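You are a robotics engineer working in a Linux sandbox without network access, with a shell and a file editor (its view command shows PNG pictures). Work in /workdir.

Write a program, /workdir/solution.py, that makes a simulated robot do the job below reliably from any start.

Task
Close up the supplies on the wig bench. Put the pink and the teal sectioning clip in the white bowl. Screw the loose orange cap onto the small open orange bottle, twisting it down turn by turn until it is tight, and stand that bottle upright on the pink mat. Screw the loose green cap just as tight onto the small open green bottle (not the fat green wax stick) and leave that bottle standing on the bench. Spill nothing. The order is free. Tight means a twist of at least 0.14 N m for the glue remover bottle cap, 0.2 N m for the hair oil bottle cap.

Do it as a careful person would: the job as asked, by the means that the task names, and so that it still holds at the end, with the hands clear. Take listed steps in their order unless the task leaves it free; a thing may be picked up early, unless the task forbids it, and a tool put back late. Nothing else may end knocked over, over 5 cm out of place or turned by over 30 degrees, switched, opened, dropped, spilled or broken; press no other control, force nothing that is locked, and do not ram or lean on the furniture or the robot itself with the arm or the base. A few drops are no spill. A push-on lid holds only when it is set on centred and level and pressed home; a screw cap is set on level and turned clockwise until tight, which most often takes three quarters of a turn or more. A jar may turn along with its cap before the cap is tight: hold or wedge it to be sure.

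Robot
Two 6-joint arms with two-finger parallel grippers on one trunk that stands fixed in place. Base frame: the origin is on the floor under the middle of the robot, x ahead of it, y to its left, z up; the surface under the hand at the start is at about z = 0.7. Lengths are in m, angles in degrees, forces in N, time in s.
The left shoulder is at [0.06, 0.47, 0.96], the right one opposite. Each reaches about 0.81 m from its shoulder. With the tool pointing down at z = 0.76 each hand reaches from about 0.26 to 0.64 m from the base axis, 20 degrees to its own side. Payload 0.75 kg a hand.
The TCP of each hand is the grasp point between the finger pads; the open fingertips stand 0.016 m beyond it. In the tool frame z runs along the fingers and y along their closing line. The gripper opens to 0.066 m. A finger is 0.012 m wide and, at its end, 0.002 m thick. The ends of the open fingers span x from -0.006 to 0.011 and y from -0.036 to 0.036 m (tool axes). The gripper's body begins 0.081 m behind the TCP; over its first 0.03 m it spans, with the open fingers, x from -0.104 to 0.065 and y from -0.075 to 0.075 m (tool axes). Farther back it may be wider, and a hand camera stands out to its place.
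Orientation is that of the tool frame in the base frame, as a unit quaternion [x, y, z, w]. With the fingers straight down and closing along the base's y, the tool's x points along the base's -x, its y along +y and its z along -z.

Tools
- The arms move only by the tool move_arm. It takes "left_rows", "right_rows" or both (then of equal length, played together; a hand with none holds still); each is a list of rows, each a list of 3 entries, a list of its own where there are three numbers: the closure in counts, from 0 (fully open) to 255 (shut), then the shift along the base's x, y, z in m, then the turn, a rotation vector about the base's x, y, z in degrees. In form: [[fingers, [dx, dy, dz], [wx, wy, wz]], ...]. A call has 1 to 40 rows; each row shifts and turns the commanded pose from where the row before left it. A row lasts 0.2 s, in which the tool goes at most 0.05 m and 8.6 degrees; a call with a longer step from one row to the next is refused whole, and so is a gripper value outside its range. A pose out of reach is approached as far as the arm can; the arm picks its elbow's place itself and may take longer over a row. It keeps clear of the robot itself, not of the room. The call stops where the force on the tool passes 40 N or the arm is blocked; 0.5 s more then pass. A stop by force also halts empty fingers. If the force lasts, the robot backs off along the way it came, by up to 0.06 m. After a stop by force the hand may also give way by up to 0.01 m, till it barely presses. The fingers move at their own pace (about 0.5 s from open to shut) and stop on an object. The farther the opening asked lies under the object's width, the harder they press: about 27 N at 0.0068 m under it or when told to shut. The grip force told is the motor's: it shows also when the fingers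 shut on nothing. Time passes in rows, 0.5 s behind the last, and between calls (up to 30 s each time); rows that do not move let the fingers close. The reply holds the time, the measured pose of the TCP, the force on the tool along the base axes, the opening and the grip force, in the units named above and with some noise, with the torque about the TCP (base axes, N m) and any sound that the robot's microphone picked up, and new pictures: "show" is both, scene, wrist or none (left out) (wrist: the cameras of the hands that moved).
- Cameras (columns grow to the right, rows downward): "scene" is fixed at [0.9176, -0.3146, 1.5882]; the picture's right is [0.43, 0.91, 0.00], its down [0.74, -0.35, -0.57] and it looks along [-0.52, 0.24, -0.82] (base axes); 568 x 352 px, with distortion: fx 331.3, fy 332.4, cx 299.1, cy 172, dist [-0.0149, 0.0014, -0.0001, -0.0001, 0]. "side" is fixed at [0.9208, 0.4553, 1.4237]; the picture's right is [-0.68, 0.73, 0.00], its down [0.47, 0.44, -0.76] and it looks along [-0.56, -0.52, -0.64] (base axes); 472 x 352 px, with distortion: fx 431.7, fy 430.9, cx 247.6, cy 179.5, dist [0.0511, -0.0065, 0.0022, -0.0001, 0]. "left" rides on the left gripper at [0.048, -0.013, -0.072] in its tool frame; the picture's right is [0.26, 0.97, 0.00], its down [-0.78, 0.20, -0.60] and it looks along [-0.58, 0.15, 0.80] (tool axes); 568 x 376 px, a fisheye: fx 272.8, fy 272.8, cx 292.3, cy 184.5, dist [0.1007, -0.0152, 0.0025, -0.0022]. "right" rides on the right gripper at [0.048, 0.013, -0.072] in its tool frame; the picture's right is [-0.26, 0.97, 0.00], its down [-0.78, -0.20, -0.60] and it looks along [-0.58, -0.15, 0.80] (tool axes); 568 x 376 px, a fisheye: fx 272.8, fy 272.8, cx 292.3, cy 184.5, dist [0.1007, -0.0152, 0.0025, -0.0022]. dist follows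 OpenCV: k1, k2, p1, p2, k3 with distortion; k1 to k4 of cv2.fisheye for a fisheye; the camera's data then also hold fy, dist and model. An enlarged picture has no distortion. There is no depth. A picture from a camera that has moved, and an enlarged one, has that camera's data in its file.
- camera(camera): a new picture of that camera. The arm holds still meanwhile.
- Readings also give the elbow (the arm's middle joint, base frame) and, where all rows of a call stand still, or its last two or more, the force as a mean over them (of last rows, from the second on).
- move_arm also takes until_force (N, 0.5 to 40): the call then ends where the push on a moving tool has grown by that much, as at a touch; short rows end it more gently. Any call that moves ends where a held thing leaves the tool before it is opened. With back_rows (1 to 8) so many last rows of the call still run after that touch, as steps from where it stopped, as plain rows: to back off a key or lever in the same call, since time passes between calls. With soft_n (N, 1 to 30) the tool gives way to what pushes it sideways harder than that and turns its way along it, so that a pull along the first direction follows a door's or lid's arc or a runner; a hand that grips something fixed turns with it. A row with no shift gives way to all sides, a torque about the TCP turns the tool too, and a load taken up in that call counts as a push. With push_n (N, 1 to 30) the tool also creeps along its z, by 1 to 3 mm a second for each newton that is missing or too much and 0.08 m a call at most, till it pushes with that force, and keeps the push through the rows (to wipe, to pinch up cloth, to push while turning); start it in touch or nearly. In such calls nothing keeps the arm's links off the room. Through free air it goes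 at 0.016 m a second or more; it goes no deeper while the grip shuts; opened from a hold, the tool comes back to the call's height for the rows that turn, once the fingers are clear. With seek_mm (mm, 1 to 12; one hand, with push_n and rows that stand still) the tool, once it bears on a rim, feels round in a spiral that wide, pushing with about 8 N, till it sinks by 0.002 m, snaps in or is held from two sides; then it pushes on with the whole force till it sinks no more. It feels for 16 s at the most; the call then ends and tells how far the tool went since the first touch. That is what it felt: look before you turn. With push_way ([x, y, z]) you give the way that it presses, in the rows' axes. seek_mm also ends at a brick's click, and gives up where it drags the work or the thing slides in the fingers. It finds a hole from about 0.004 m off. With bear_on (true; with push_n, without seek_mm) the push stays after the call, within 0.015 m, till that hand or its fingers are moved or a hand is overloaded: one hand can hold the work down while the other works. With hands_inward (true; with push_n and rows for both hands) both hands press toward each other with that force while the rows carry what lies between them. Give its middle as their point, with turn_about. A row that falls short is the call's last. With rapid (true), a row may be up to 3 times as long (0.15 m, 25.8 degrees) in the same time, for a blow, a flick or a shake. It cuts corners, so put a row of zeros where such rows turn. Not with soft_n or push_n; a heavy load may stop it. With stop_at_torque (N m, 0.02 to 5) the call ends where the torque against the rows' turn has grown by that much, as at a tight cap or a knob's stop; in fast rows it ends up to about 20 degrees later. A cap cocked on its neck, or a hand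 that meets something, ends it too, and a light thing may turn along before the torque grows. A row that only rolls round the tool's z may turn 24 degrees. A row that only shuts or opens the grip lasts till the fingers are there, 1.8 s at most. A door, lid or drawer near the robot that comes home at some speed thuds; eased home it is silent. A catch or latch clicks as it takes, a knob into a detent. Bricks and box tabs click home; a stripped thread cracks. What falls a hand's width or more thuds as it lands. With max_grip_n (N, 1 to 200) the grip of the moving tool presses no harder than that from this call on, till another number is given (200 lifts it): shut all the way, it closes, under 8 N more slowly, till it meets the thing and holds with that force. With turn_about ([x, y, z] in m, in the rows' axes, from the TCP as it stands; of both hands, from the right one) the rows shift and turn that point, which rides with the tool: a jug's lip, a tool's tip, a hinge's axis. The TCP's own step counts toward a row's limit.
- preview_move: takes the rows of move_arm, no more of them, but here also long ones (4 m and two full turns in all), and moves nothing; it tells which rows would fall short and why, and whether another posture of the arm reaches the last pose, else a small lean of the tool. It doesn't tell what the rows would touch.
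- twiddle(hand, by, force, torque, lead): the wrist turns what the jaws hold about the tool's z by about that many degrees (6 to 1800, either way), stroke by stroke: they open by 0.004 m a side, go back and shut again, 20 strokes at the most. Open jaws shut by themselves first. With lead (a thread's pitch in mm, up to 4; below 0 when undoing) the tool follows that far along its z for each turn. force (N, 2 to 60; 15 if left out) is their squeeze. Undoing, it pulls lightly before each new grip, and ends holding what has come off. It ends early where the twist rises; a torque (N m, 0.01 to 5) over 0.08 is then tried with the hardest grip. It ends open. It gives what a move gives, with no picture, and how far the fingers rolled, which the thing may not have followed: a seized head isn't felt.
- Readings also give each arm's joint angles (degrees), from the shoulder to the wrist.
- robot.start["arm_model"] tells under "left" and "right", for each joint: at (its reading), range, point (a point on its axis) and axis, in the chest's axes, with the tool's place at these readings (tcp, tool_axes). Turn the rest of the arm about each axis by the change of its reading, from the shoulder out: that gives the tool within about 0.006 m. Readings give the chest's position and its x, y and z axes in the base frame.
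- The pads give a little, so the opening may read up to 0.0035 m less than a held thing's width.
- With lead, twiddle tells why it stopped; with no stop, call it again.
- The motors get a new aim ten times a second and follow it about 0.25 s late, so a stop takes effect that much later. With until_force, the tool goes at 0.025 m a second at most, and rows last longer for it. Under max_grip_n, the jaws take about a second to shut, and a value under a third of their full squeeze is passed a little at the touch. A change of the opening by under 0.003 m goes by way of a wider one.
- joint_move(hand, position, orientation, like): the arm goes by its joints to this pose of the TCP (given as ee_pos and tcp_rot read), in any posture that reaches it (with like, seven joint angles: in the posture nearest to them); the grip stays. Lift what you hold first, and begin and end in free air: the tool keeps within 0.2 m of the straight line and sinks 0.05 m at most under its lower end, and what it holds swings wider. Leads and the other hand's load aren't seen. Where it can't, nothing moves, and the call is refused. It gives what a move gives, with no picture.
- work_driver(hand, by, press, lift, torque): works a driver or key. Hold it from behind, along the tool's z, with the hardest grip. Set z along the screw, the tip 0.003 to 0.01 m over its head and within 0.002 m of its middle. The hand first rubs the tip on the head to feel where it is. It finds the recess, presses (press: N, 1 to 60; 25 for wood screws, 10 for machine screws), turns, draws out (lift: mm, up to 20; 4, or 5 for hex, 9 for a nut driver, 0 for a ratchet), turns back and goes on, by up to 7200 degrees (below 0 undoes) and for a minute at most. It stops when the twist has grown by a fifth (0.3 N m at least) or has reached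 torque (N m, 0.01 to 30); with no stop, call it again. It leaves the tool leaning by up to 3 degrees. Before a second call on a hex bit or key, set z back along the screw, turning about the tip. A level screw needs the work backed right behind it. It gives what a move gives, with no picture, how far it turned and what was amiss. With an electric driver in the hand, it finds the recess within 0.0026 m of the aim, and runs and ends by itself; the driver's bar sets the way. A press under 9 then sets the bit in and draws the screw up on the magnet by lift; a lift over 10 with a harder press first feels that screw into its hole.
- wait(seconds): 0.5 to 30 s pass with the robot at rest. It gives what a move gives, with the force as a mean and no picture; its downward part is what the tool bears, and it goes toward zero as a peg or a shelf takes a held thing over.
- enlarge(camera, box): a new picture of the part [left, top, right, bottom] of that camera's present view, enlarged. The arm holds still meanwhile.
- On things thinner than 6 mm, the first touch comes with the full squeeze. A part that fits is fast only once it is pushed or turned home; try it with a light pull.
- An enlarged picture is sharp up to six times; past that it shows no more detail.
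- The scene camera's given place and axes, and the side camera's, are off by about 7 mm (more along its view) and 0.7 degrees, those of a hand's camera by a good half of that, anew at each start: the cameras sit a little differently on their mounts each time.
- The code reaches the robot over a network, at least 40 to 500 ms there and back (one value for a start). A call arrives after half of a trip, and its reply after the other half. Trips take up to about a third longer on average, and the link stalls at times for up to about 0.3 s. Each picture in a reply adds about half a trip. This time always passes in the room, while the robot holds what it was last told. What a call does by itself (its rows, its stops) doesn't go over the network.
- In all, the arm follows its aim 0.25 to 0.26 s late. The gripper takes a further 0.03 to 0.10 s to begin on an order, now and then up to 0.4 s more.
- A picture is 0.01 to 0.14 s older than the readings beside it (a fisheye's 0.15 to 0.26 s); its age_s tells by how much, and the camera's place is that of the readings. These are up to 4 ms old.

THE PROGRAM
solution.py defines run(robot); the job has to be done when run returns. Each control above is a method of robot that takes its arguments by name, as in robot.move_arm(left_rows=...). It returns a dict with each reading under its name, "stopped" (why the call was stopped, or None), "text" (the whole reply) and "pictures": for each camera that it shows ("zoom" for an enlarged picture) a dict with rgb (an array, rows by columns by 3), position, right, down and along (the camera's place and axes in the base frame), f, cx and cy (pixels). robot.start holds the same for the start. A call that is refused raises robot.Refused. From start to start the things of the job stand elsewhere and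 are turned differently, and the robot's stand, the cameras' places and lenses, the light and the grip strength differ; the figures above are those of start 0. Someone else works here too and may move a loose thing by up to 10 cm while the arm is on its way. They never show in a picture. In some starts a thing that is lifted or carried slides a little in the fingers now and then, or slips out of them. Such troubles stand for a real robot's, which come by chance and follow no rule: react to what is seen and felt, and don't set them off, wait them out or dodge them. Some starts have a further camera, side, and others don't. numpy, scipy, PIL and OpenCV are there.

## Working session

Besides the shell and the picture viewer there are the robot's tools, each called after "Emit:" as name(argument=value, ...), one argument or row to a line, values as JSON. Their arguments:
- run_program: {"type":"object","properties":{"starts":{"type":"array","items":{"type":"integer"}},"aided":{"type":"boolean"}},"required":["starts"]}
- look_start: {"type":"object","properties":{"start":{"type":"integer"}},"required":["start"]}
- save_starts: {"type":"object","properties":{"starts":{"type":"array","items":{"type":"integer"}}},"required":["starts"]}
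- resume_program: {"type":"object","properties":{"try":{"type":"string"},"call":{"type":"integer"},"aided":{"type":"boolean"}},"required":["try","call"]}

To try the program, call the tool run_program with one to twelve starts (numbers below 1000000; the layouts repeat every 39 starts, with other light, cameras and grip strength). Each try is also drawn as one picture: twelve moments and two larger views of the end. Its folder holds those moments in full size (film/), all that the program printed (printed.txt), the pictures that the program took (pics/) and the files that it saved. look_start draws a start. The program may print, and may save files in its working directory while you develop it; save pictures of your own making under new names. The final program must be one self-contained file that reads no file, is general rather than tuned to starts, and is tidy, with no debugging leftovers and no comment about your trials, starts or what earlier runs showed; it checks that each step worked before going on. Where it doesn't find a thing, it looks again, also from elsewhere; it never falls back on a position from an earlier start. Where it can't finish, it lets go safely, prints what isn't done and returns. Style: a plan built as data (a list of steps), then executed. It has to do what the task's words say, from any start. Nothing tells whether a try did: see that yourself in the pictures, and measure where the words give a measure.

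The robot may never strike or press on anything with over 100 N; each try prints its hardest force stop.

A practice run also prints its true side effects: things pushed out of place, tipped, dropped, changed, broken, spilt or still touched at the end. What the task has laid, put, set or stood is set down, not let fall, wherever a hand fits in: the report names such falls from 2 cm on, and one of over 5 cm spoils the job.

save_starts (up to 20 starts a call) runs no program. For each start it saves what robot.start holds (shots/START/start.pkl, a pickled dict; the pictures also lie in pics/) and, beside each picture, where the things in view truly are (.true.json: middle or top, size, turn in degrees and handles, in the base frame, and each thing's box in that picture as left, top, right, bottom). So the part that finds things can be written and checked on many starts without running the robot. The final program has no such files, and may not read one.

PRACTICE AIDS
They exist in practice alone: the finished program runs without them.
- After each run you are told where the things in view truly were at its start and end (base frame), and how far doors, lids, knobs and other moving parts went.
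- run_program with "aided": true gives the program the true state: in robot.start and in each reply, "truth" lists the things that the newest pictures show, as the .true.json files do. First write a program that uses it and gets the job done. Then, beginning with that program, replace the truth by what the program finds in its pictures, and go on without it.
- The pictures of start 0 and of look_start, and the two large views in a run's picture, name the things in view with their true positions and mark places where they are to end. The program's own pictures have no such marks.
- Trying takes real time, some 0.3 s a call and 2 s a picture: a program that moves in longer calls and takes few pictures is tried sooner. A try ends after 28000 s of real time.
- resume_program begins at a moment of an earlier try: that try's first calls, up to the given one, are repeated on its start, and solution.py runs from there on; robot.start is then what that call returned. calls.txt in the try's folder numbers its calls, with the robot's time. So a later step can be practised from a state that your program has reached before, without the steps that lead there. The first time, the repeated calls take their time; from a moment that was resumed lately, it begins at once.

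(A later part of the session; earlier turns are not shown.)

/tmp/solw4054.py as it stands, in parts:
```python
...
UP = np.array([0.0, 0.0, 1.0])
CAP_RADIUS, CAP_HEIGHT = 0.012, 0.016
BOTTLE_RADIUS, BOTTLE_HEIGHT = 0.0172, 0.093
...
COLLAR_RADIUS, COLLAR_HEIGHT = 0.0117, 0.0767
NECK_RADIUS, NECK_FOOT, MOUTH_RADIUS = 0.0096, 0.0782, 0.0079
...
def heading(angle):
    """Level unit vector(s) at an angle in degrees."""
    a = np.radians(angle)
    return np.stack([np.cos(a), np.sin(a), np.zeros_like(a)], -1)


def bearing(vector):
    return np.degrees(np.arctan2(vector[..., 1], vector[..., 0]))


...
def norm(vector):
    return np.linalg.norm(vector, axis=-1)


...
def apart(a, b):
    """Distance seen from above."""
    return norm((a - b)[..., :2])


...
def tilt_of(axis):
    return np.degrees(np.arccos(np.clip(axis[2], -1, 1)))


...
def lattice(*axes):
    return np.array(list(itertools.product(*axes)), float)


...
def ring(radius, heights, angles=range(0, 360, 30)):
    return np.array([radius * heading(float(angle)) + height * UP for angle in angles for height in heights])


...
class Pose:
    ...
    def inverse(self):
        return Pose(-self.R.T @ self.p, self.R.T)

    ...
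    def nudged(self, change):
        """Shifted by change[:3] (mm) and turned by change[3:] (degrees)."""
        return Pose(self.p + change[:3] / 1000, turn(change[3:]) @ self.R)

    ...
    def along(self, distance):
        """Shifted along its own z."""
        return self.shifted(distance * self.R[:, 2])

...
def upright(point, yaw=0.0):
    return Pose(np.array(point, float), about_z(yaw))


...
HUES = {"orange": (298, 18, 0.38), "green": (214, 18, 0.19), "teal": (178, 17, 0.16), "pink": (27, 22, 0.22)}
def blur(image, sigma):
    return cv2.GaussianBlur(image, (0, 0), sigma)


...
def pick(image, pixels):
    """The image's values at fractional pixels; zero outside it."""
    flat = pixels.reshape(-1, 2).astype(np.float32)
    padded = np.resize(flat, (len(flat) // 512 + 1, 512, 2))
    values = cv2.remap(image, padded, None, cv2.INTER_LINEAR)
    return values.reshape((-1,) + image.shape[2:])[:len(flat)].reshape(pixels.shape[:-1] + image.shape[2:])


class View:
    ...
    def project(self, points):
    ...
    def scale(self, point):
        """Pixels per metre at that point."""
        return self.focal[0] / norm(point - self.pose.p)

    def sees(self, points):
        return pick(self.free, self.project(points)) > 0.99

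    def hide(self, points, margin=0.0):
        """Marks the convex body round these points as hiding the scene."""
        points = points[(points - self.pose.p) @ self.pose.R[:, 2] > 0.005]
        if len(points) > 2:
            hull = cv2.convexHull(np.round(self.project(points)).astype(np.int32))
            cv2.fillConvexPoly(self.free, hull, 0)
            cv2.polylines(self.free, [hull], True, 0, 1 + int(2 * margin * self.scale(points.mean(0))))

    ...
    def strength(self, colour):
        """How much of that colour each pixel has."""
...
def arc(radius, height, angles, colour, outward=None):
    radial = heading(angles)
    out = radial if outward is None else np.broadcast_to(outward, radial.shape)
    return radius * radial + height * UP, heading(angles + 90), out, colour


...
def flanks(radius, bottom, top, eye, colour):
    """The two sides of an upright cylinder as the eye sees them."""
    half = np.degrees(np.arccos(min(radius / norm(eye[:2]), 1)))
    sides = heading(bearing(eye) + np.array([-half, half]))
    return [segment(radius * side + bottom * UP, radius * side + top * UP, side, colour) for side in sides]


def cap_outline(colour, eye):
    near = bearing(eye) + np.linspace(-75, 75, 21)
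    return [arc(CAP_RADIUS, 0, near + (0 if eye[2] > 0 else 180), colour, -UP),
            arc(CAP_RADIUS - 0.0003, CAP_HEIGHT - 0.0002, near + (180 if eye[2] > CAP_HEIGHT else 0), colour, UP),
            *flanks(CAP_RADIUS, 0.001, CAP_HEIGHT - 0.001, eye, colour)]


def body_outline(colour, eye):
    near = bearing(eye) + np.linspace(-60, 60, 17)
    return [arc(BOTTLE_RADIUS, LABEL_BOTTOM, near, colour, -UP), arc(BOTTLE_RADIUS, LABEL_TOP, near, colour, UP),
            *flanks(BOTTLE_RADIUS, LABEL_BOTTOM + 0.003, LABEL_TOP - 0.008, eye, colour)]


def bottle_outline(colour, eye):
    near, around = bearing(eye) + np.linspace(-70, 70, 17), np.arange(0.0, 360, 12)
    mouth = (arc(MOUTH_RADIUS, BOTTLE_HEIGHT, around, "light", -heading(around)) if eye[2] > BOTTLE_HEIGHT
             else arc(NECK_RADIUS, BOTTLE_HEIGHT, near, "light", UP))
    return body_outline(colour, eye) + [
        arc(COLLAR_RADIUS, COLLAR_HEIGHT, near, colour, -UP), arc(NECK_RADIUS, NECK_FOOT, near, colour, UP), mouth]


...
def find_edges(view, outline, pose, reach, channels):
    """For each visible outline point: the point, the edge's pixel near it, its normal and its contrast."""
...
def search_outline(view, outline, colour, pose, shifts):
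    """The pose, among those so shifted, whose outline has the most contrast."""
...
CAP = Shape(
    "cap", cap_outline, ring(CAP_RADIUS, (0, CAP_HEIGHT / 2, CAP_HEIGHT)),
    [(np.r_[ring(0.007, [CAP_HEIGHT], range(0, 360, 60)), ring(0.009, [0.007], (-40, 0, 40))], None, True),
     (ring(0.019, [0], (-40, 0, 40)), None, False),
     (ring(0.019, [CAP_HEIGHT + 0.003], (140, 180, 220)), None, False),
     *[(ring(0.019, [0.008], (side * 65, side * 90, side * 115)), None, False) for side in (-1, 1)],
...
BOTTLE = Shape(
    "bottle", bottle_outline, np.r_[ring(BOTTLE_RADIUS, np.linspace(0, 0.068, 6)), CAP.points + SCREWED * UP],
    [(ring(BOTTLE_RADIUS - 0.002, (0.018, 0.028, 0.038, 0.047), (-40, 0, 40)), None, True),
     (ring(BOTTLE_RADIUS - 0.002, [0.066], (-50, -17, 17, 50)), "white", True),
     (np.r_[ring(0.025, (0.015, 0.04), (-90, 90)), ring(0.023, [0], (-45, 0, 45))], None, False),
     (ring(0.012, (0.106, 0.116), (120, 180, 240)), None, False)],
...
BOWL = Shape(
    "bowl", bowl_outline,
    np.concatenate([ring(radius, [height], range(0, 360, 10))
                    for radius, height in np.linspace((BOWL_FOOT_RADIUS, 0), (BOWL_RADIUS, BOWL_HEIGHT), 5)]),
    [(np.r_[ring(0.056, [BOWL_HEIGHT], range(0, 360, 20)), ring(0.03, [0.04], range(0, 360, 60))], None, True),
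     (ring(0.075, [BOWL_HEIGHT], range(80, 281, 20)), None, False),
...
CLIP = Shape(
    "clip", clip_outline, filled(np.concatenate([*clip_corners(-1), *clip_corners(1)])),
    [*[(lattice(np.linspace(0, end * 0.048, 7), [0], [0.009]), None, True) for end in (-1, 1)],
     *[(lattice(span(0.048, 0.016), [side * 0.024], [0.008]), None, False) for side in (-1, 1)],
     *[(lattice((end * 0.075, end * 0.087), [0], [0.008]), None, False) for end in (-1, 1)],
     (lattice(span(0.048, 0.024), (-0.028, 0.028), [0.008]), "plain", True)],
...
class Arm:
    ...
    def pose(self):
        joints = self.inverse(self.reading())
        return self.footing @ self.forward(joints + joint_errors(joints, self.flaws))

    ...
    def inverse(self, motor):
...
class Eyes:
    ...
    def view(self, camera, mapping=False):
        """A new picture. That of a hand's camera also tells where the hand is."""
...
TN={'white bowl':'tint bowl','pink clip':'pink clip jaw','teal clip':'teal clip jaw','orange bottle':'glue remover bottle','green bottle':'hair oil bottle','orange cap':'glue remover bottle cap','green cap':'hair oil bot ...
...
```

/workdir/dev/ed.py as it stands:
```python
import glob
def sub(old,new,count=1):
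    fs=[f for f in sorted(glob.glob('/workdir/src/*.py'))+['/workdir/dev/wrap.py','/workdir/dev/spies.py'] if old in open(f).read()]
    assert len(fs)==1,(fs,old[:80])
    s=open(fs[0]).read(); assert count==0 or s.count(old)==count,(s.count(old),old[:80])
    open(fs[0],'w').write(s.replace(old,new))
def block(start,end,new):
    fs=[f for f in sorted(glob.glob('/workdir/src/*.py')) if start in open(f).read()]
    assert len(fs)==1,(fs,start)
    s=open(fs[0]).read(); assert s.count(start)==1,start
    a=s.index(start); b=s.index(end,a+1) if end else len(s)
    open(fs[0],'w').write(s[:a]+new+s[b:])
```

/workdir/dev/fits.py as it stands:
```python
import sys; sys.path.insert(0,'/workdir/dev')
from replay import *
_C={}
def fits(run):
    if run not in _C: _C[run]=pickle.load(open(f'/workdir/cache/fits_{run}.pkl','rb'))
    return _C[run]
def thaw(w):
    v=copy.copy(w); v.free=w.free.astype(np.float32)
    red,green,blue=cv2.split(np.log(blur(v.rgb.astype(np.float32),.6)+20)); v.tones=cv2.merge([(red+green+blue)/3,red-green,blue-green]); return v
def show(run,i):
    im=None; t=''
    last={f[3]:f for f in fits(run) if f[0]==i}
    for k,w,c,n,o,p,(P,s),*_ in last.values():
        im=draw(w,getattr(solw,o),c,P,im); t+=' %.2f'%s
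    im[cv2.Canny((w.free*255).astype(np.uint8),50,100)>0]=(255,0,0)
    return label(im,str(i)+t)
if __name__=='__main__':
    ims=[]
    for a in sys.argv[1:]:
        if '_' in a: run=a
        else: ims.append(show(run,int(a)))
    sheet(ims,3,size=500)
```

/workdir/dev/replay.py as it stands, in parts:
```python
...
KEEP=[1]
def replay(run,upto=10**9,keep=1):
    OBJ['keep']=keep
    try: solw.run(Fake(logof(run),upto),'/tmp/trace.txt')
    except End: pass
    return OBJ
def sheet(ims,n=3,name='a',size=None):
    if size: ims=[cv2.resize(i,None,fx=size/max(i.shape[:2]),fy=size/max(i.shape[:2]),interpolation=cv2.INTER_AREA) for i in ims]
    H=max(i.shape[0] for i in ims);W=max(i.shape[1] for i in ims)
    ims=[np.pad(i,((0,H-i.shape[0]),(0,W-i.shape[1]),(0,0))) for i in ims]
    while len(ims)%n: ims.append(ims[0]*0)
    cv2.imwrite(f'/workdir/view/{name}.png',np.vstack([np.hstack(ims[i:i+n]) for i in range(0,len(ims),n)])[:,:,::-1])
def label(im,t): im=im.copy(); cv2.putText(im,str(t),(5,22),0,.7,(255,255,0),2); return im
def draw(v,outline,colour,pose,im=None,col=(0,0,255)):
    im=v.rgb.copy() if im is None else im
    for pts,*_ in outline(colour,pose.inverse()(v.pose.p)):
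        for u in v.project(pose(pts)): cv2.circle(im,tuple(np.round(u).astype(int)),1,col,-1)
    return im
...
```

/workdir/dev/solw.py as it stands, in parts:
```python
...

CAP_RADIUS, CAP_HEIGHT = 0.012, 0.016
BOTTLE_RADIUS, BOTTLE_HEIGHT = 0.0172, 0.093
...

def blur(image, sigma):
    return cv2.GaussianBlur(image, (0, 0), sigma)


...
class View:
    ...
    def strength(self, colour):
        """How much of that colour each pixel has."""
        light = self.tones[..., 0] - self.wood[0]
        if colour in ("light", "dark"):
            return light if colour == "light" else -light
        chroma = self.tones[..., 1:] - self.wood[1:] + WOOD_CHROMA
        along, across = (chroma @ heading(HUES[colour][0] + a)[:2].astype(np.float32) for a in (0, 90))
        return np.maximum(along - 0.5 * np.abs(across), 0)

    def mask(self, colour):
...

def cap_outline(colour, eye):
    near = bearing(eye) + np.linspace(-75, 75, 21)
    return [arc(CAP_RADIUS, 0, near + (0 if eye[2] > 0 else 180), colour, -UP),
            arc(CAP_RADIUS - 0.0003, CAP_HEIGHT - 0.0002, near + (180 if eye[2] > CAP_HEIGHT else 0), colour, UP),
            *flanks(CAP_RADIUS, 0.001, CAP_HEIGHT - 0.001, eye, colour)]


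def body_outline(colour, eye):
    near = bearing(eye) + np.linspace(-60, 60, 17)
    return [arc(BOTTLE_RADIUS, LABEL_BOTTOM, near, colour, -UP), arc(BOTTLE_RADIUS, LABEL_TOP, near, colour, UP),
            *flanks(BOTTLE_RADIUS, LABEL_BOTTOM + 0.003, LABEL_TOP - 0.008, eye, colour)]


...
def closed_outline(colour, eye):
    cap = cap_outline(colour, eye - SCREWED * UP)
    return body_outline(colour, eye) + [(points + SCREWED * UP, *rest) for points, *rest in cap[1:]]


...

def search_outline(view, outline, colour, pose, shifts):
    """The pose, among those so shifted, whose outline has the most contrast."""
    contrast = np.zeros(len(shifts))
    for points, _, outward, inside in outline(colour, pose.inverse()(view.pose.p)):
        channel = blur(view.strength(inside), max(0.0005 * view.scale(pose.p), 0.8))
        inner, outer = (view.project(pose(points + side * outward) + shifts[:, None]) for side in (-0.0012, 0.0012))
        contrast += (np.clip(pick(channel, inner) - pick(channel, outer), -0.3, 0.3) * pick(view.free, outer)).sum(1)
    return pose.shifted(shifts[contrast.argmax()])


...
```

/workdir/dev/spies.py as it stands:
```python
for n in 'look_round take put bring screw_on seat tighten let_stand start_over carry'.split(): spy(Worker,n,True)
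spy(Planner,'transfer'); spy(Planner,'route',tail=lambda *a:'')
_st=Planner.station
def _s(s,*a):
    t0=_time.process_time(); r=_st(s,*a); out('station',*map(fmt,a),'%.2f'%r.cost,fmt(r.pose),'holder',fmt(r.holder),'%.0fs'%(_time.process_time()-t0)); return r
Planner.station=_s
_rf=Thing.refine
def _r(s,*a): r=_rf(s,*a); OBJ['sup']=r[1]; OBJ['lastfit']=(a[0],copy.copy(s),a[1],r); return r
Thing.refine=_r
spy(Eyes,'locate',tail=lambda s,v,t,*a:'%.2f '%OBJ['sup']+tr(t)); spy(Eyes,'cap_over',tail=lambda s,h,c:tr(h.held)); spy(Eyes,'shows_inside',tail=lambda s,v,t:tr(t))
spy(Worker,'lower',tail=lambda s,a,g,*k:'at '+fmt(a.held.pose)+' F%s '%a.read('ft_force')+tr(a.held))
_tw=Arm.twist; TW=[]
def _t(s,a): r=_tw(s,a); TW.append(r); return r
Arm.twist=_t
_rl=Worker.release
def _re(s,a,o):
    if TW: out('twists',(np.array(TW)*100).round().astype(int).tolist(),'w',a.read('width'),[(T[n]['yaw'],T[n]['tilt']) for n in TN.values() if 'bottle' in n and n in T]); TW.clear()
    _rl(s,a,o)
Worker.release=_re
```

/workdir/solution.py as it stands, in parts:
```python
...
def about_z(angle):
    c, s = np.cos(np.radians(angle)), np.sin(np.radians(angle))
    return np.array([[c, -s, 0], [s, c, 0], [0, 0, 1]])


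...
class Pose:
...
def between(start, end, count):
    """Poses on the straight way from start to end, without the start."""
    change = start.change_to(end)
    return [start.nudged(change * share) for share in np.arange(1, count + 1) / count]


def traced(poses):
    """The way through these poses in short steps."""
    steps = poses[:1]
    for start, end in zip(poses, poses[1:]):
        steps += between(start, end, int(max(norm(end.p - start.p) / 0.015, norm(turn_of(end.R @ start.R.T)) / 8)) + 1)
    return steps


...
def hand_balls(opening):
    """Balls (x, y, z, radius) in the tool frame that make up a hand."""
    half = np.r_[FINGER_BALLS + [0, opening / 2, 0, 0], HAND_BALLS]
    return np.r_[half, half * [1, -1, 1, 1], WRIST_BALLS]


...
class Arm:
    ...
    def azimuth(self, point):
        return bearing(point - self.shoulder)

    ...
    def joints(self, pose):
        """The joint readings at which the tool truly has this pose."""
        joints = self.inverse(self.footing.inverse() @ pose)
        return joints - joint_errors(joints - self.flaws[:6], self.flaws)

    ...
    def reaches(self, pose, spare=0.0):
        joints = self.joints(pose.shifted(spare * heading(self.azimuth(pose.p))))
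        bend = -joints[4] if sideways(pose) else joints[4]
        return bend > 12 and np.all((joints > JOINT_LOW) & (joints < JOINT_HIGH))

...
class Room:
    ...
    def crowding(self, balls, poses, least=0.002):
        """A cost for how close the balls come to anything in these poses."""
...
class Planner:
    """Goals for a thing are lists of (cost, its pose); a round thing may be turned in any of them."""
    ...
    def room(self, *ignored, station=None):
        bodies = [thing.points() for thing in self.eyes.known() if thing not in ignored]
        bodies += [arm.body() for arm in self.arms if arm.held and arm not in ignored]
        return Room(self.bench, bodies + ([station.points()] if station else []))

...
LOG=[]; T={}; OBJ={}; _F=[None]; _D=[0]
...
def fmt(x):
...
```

View /workdir/view/a.png

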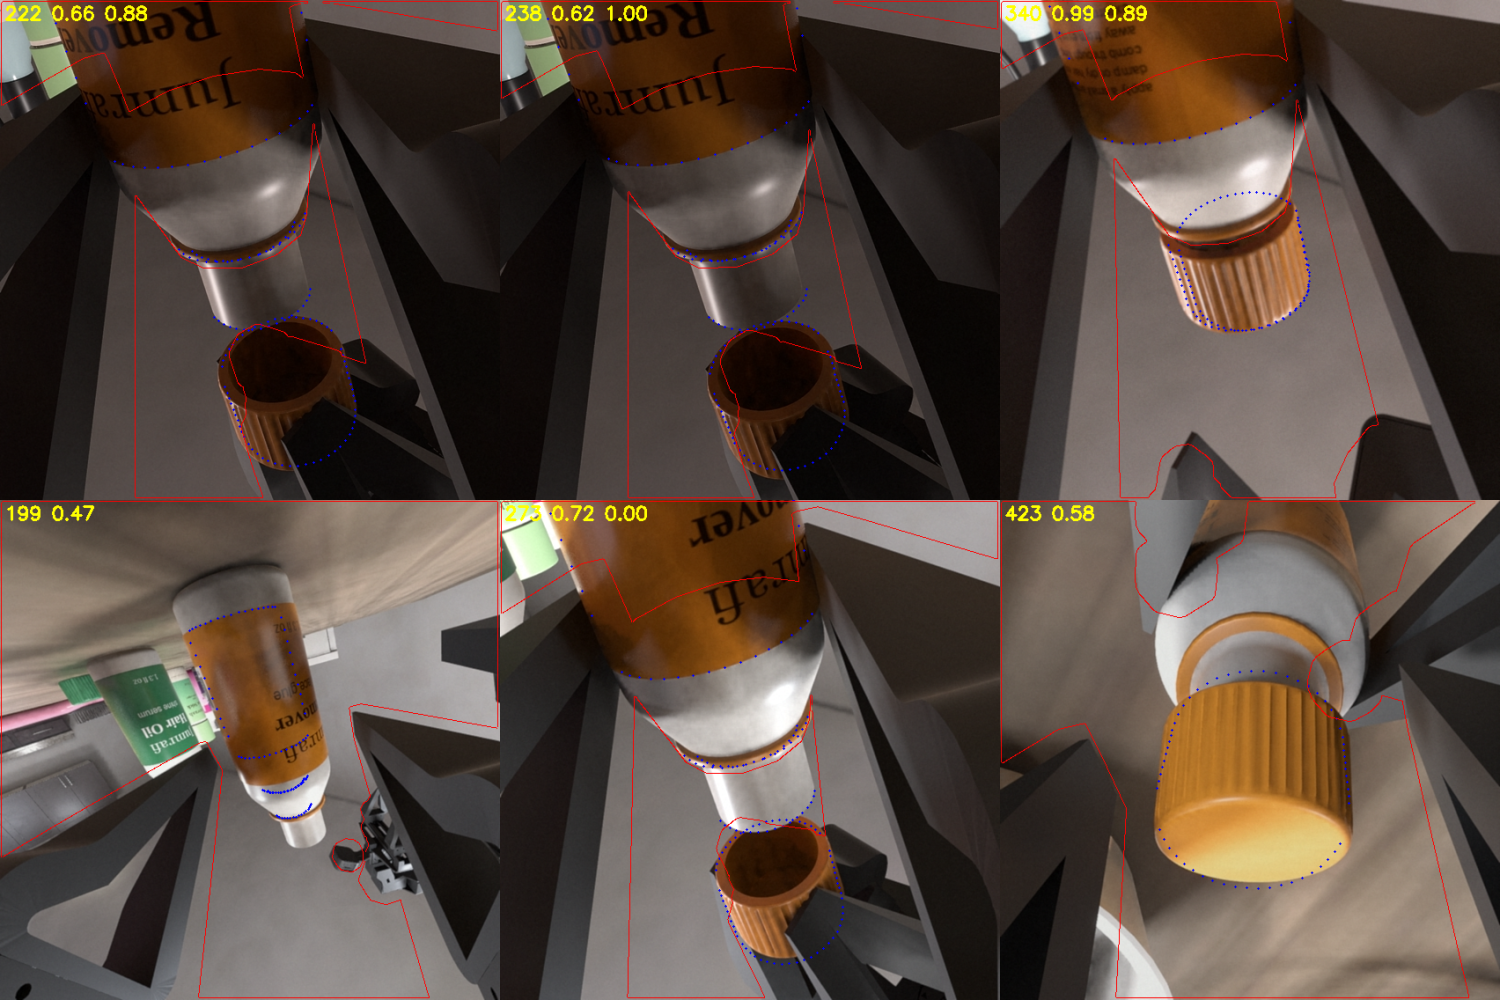

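```bash
cd /workdir; python - <<'E'
import sys; sys.path.insert(0,'dev')
from ed import *
sub("CAP_RADIUS, CAP_HEIGHT = 0.012, 0.016","CAP_RADIUS, CAP_BORE, CAP_HEIGHT = 0.012, 0.0102, 0.016")
block("def cap_outline","def body_outline",'''def cap_outline(colour, eye):
    near, around = bearing(eye) + np.linspace(-75, 75, 21), np.arange(0.0, 360, 12)
    return [arc(CAP_RADIUS - 0.0003, CAP_HEIGHT - 0.0002, near + (180 if eye[2] > CAP_HEIGHT else 0), colour, UP),
            *flanks(CAP_RADIUS, 0.001, CAP_HEIGHT - 0.001, eye, colour),
            arc(CAP_RADIUS, 0, near + (0 if eye[2] > 0 else 180), colour, -UP),
            *([arc(CAP_BORE, 0, around, "light", -heading(around))] if eye[2] < 0 else [])]


''')
sub("for points, *rest in cap[1:]]","for points, *rest in cap[:3]]")
sub('''        return np.maximum(along - 0.5 * np.abs(across), 0)
''','''        full = SAT[0] * HUES[colour][2]
        return full * np.tanh(np.maximum(along - 0.5 * np.abs(across), 0) / full)
''')
sub('def blur(image','SAT=[1.5,.15,.5]\ndef blur(image')
block("def search_outline",None,'''def search_outline(view, outline, pose, leeway):
    """The shift (mm), within twice the leeway, that gives the outline the most contrast."""
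    shares = lattice(*[np.linspace(-1, 1, 2 * int(way) + 1) * (way >= 1) for way in leeway])
    shifts, contrast = 2 * shares * leeway, np.zeros(len(shares))
    for points, _, outward, colour in outline:
        channel = blur(view.strength(colour), max(0.0005 * view.scale(pose.p), 0.8))
        inner, outer = (view.project(pose(points + side * outward) + shifts[:, None] / 1000) for side in (-0.0012, 0.0012))
        fall = np.clip(pick(channel, inner) - pick(channel, outer), -0.3, 0.3)
        contrast += (fall * pick(view.free, outer) * view.sees(pose(points))).sum(1)
    return shifts[np.argmax(contrast * (1 - 0.1 * norm(shares) ** 2))]


def fit_outline(view, outline, colour, pose, leeway, tolerance=0.0006):
    """Moves the pose, within its leeway (mm and degrees), till the outline lies on the picture's edges.

    The edges may all lie a little outside or inside. Returns the pose and the share of the outline found.
    """
    leeway, channels, support = np.maximum(leeway, 1e-3), {}, 0.0
    shift = search_outline(view, outline(colour, pose.inverse()(view.pose.p)), pose, leeway[:3])
    slack = max(tolerance / 2 * view.scale(pose.p), 0.6)
    x = np.r_[shift / leeway[:3], np.zeros(4)]
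    for share in (1, 0.6, 0.35, 0.2, 0.2):
        now = pose.nudged(x[:6] * leeway)
        points, edges, normals, contrast = find_edges(
            view, outline(colour, now.inverse()(view.pose.p)), now, 0.004 * share, channels)
        weight = np.clip((contrast - 0.02) / 0.05, 0, 1)
        if weight.sum() < 8:
            return pose, 0.0

        def misses(y):
            return ((view.project(pose.nudged(y[:6] * leeway)(points)) - edges) * normals).sum(1) / slack + SAT[1] * y[6]

        for softness in (6, 3, 1.5) if share > 0.5 else (2, 1):
            trust = SAT[2] * np.sqrt(weight / (1 + (misses(x) / softness / max(1, 4 * share)) ** 2))
            x = least_squares(lambda y: np.r_[trust * misses(y), y], x, method="lm", max_nfev=30).x
        support = np.mean(weight * (np.abs(misses(x)) < 2))
    return pose.nudged(x[:6] * leeway), support


''')
E
cat > dev/ev1.py <<'E'
import sys; sys.path.insert(0,'/workdir/dev')
from fits import *
def groups(run):
    G={}
    for f in fits(run): G.setdefault(f[0],[]).append(f)
    return G
def capover(show=()):
    E=[];ims=[]
    for RUN in ('018_start0','018_start1','018_start12'):
        for i,g in groups(RUN).items():
            if {f[3] for f in g}!={'cap','bottle'} or g[0][4]!='bottle_outline': continue
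            v=thaw(g[0][1]); v.free[2:-2,2:-2]=1; Tr=g[0][7]
            b=g[1][6][0]; tc,tb=(np.array(Tr[n]['centre']) for n in('glue remover bottle cap','glue remover bottle')); d=tc-tb+[0,0,.0465-.008]
            B,s1=fit_outline(v,bottle_outline,'orange',upright(b.p),np.array([1.5,1.5,1.5,.7,.7,0]),.0007)
            c=upright(B.p+d+np.random.default_rng(i).normal(size=3)*[.002,.002,.0015])
            v.hide(B(ring(NECK_RADIUS,(NECK_FOOT,BOTTLE_HEIGHT))),.0005)
            C,s2=fit_outline(v,cap_outline,'orange',c,np.array([4,4,2,2,2,0]),.0007)
            h=heading(bearing(B.p-v.pose.p)); e=(C.p-B.along(.0465).p+.0465*UP-d)*1e3
            E.append([i,e@h,np.cross(h,e)[2],e[2],s1,s2,tilt_of(B.R[:,2]),tilt_of(C.R[:,2]),Tr['glue remover bottle cap']['tilt']])
            if i in show: ims.append(label(draw(v,cap_outline,'orange',C,draw(v,bottle_outline,'orange',B)),i))
    if ims: sheet(ims,3,size=500)
    return np.array(E)
if __name__=='__main__':
    E=capover((222,273,200)); print(E.round(2))
    for sat in ((1.5,.15,.5),(1,.15,.5),(10,.15,.5),(1.5,.4,.5)):
        SAT[:]=sat; E=capover(); print(sat,E[:,1:6].mean(0),E[:,1:6].std(0))
E
python dev/ev1.py
```

```text
[[217.     0.26   1.22   0.1    0.75   0.84   0.79   1.27   2.  ]
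 [222.     1.43   0.81   0.8    0.69   0.85   0.86   0.94   2.  ]
 [230.     0.85   0.27   0.37   0.7    0.86   0.69   1.62   3.  ]
 [238.     1.15   0.32   0.74   0.7    0.86   0.82   1.41   2.  ]
 [251.     0.32   0.8    0.5    0.61   0.87   0.68   1.01   2.  ]
 [256.     0.91   0.05   1.55   0.73   0.84   0.73   1.27   2.  ]
 [266.     0.56   0.98   0.26   0.69   0.87   0.49   1.33   2.  ]
 [269.     0.88   0.31   1.4    0.69   0.86   0.77   1.1    2.  ]
 [382.     1.64   1.36   0.89   0.77   0.83   0.81   1.65   0.  ]
 [385.     1.2    1.6    1.28   0.78   0.81   0.78   1.75   0.  ]
 [270.    -1.68   0.86  -0.71   0.76   0.85   0.33   1.64   2.  ]
 [273.    -1.56   0.45  -0.29   0.76   0.84   0.26   1.93   2.  ]
 [392.    -0.39  -0.38  -0.37   0.7    0.83   0.09   1.19   0.  ]
 [396.    -1.97   0.07   0.18   0.75   0.84   0.16   1.75   0.  ]
 [197.     0.9   -0.07   0.29   0.71   0.86   0.49   1.63   0.  ]
 [200.     0.66   0.75   0.19   0.73   0.87   0.51   1.53   0.  ]]
(1.5, 0.15, 0.5) [0.324 0.586 0.449 0.721 0.847] [1.094 0.534 0.618 0.042 0.015]
(1, 0.15, 0.5) [0.249 0.561 0.206 0.708 0.845] [1.148 0.495 0.66  0.029 0.016]
(10, 0.15, 0.5) [0.601 0.561 0.835 0.749 0.85 ] [0.907 0.525 0.506 0.043 0.014]
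(1.5, 0.4, 0.5) [-0.172  0.534  0.633  0.918  0.849] [1.041 0.511 0.59  0.037 0.017]
```

View /workdir/view/a.png

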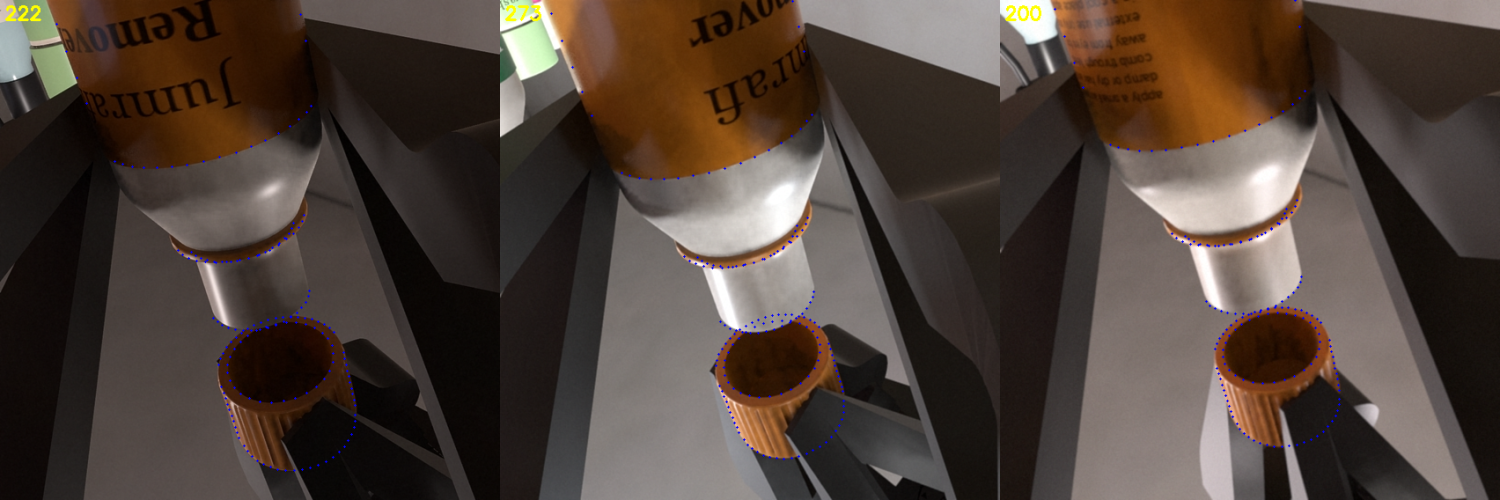

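```bash
cd /workdir; python - <<'E'
import sys; sys.path.insert(0,'dev')
from ed import *
block("def bottle_outline","def closed_outline",'''def bottle_outline(colour, eye):
    near, around = bearing(eye) + np.linspace(-75, 75, 17), np.arange(0.0, 360, 12)
    if eye[2] < COLLAR_HEIGHT:
        top = [arc(COLLAR_RADIUS, NECK_FOOT, near, colour, UP), arc(NECK_RADIUS, BOTTLE_HEIGHT, near, "light", UP)]
    else:
        top = [arc(COLLAR_RADIUS, COLLAR_HEIGHT, near, colour, -UP), arc(NECK_RADIUS, NECK_FOOT, near, colour, UP),
               arc(MOUTH_RADIUS, BOTTLE_HEIGHT, around, "light", -heading(around))]
    return body_outline(colour, eye) + top


''')
E
cat > dev/ev2.py <<'E'
import sys; sys.path.insert(0,'/workdir/dev')
from ev1 import *
SH={'cap':CAP,'bottle':BOTTLE,'bowl':BOWL,'clip':CLIP}
def allfits(runs):
    rows=[]
    for RUN in runs:
        for i,g in groups(RUN).items():
            if len({f[3] for f in g})>1 or (len(g)==2 and g[0][3]!='clip'): continue
            k,w,c,n,o,p,(P,s),Tr,_=max(g,key=lambda f:f[6][1]); t=Tr.get(TN[c+' '+n])
            if not t or apart(np.array(t['centre']),P.p)>.035: continue
            v=thaw(w); z=p.p[2]; side=v.pose.p[2]<.8 and n=='bottle'
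            q=upright(np.r_[P.p[:2]+np.random.default_rng(i).normal(size=2)*.003,z],bearing(P.R[:,0]))
            Q,s2=fit_outline(v,getattr(solw,o),c,q,np.array([8,8,.5,0,0,6] if n=='clip' else [8,8,2 if side else 1,.5,.5,0]),SH[n].tolerance)
            rows.append((RUN,i,c[0]+n+('S' if side else '')+('N' if z>.75 else '')+('far' if norm(v.pose.p-P.p)>.2 else ''),s,s2,(Q.along(SH[n].height/2).p-t['centre'])[:2]*1e3,(Q.p[2]-z)*1e3))
    return rows
for sat in ((2,.3,.5),(10,.3,.5)):
    SAT[:]=sat; E=capover(); print(sat,E[:,1:6].mean(0),E[:,1:6].std(0))
    rows=allfits(('018_start0','018_start1','018_start12'))
    for k in sorted({r[2] for r in rows}):
        R=[r for r in rows if r[2]==k]; z=np.array([r[6] for r in R])
        print(k,len(R),'old %.2f/%.2f new %.2f/%.2f'%(min(r[3] for r in R),np.mean([r[3] for r in R]),min(r[4] for r in R),np.mean([r[4] for r in R])),'z %.1f+-%.1f'%(z.mean(),z.std()),[(r[0][9:],r[1]) for r in R if r[4]<.7][:6])
E
time python dev/ev2.py
```

```text
(2, 0.3, 0.5) [0.21  0.569 0.601 0.737 0.848] [1.087 0.521 0.577 0.061 0.017]
gbottle 5 old 0.62/0.68 new 0.62/0.68 z 1.2+-1.3 [('0', 127), ('0', 131), ('12', 110)]
gbottlefar 15 old 0.75/0.88 new 0.76/0.90 z 0.4+-0.7 []
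gcapfar 11 old 1.00/1.00 new 1.00/1.00 z -0.1+-0.1 []
obottle 13 old 0.67/0.77 new 0.65/0.76 z 1.3+-1.2 [('0', 322), ('0', 326), ('0', 329), ('12', 139)]
obottleS 23 old 0.47/0.77 new 0.72/0.87 z 1.4+-1.8 []
obottlefar 21 old 0.93/0.97 new 0.88/0.96 z 0.8+-0.8 []
ocap 10 old 1.00/1.00 new 1.00/1.00 z 0.5+-0.5 []
ocapN 17 old 0.58/0.89 new 0.68/0.87 z 0.7+-0.5 [('1', 419), ('1', 423)]
ocapfar 15 old 1.00/1.00 new 1.00/1.00 z 0.1+-0.2 []
pclip 6 old 0.88/0.96 new 0.87/0.92 z 0.1+-0.3 []
pclipfar 9 old 0.88/0.99 new 0.87/0.98 z 0.1+-0.1 []
tclip 10 old 0.82/0.90 new 0.80/0.87 z 0.1+-0.1 []
tclipfar 11 old 0.92/0.96 new 0.86/0.95 z 0.1+-0.1 []
wbowl 2 old 0.88/0.88 new 0.89/0.91 z 0.1+-0.7 []
wbowlfar 15 old 0.89/0.99 new 0.74/0.98 z 0.9+-0.7 []
(10, 0.3, 0.5) [0.413 0.554 0.832 0.738 0.848] [0.953 0.52  0.517 0.061 0.015]
gbottle 5 old 0.62/0.68 new 0.61/0.66 z 1.1+-1.3 [('0', 127), ('0', 131), ('12', 103), ('12', 110)]
gbottlefar 15 old 0.75/0.88 new 0.72/0.88 z 0.3+-0.7 []
gcapfar 11 old 1.00/1.00 new 1.00/1.00 z -0.2+-0.1 []
obottle 13 old 0.67/0.77 new 0.62/0.76 z 1.1+-1.2 [('0', 160), ('0', 322), ('0', 329), ('12', 139)]
obottleS 23 old 0.47/0.77 new 0.70/0.86 z 1.4+-1.8 []
obottlefar 21 old 0.93/0.97 new 0.88/0.97 z 0.8+-0.8 []
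ocap 10 old 1.00/1.00 new 1.00/1.00 z 0.3+-0.6 []
ocapN 17 old 0.58/0.89 new 0.73/0.90 z 0.6+-0.6 []
ocapfar 15 old 1.00/1.00 new 1.00/1.00 z -0.1+-0.2 []
pclip 6 old 0.88/0.96 new 0.88/0.92 z -0.0+-0.3 []
pclipfar 9 old 0.88/0.99 new 0.88/0.98 z 0.1+-0.1 []
tclip 10 old 0.82/0.90 new 0.81/0.89 z 0.1+-0.1 []
tclipfar 11 old 0.92/0.96 new 0.87/0.95 z 0.1+-0.1 []
wbowl 2 old 0.88/0.88 new 0.89/0.91 z 0.1+-0.7 []
wbowlfar 15 old 0.89/0.99 new 0.74/0.98 z 0.9+-0.7 []
real	0m54.334s
user	0m51.017s
sys	0m3.304s
```

```bash
cd /workdir; python - <<'E'
import sys; sys.path.insert(0,'dev')
from ed import *
sub('''        full = SAT[0] * HUES[colour][2]
        return full * np.tanh(np.maximum(along - 0.5 * np.abs(across), 0) / full)
''','''        return np.maximum(along - 0.5 * np.abs(across), 0)
''')
sub('SAT=[1.5,.15,.5]\n','')
sub("/ slack + SAT[1] * y[6]","/ slack + 0.3 * y[6]")
sub("trust = SAT[2] * np.sqrt","trust = 0.5 * np.sqrt")
E
cat > /tmp/r.py <<'E'
import os,sys
os.environ['SRC']='/workdir/runs/018_start0/solution.py'; sys.path.insert(0,'/workdir/dev')
from replay import *
import replay as RR; RR.KEEP[0]=0
_r=Planner.route
def r(s,arm,end):
    if len(LOG)-1==396:
        start=arm.pose(); room=s.room(arm,None)
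        ends = [Pose(pose.p, about_z(-arm.azimuth(pose.p)) @ pose.R) for pose in (start, end)]
        b=between(*ends,2)[0]
        for p in traced([start,Pose(b.p,about_z(arm.azimuth(b.p))@b.R),end]): print(fmt(p),arm.reaches(p),arm.joints(p).round(),room.crowding(hand_balls(.066),[p],-.005))
        raise End
    return _r(s,arm,end)
Planner.route=r
replay('018_start0',397,0)
E
python /tmp/r.py | tail -26
```

```text
Trying to screw the orange cap tight: the orange cap does not sink onto the neck.
(0.4193 0.0339 0.8587 y-50 l12) True [51. 44. 63. -2. 61. -2.] 0.0
(0.4198 0.0334 0.8587 y-43 l12) True [51. 44. 62. -3. 61.  7.] 0.0
(0.4203 0.0329 0.8588 y-35 l11) True [52. 44. 62. -4. 62. 15.] 0.0
(0.4208 0.0324 0.8588 y-27 l11) True [52. 45. 61. -4. 63. 23.] 0.0
(0.4213 0.0319 0.8589 y-20 l11) True [52. 45. 60. -5. 64. 32.] 0.0
(0.4218 0.0314 0.8590 y-12 l10) True [52. 46. 58. -6. 65. 40.] 0.0
(0.4223 0.0309 0.8590 y-4 l10) True [52. 47. 57. -6. 66. 48.] 0.0
(0.4228 0.0304 0.8591 y4 l9) True [53. 47. 56. -7. 68. 56.] 0.0
(0.4233 0.0299 0.8591 y11 l8) True [53. 48. 54. -7. 69. 64.] 0.0
(0.4238 0.0294 0.8592 y19 l7) True [53. 49. 52. -7. 71. 71.] 0.0
(0.4243 0.0289 0.8593 y27 l7) True [53. 50. 50. -8. 72. 79.] 0.0
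(0.4248 0.0284 0.8593 y35 l6) True [53. 51. 48. -8. 74. 87.] 0.0
(0.4253 0.0279 0.8594 y42 l5) True [53. 52. 46. -7. 76. 94.] 0.0
(0.4258 0.0274 0.8594 y50 l4) True [ 53.  53.  44.  -7.  78. 101.] 0.0
(0.4263 0.0270 0.8595 y58 l4) True [ 53.  54.  42.  -7.  80. 109.] 0.0
(0.4268 0.0265 0.8596 y66 l3) True [ 52.  56.  39.  -7.  82. 116.] 0.0
(0.4273 0.0260 0.8596 y73 l2) True [ 52.  57.  37.  -6.  84. 124.] 0.0
(0.4278 0.0255 0.8597 y81 l2) True [ 52.  58.  34.  -5.  85. 131.] 0.0
(0.4283 0.0250 0.8598 y89 l1) True [ 52.  59.  32.  -5.  87. 138.] 0.0
(0.4288 0.0245 0.8598 y96 l1) True [ 52.  61.  29.  -4.  89. 146.] 0.0
(0.4293 0.0240 0.8599 y104 l0) True [ 51.  62.  27.  -3.  90. 153.] 0.0
(0.4298 0.0235 0.8599 y112 l0) True [ 51.  63.  24.  -3.  92. 161.] 0.0
(0.4303 0.0230 0.8600 y120 l0) True [ 51.  64.  22.  -2.  93. 168.] 0.0
```

```bash
cd /workdir && ls . src dev runs && wc -l src/*
```

```text
.:
__pycache__
cache
dev
exp
pics
runs
shots
solution.py
src
start0
view

dev:
b.sh
boxpose.py
build.py
cam0.py
common.py
dbg.py
dump.py
ed.py
ev1.py
ev2.py
fits.py
k.py
kin0.py
kin1.py
kin2.py
kin3.py
lagfit.py
lags.py
lib0.py
mkviews.py
pics.py
pl1.py
pl2.py
rd.py
reg0.py
replay.py
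runner.py
sol.py
solw.py
spies.py
t.sh
t_cap.py
t_carve.py
t_clip.py
t_find.py
t_hold.py
t_ortho.py
t_shape.py
t_station.py
t_station2.py
t_z.py
wrap.py
x.sh
xrig.py

runs:
003_start0
004_start0
004_start12
004_start25
005_start0
006_start0
007_start0
008_start0
009_start0
010_start0
011_start0
012_start0
013_start0
014_start0
015_start0
016_start1
017_start1
018_start0
018_start1
018_start12

src:
10_base.py
20_view.py
30_bench.py
35_things.py
40_arm.py
50_eyes.py
60_planner.py
70_worker.py
80_plan.py
  157 src/10_base.py
  261 src/20_view.py
  150 src/30_bench.py
  121 src/35_things.py
  272 src/40_arm.py
  161 src/50_eyes.py
  190 src/60_planner.py
  277 src/70_worker.py
   58 src/80_plan.py
 1647 total
```

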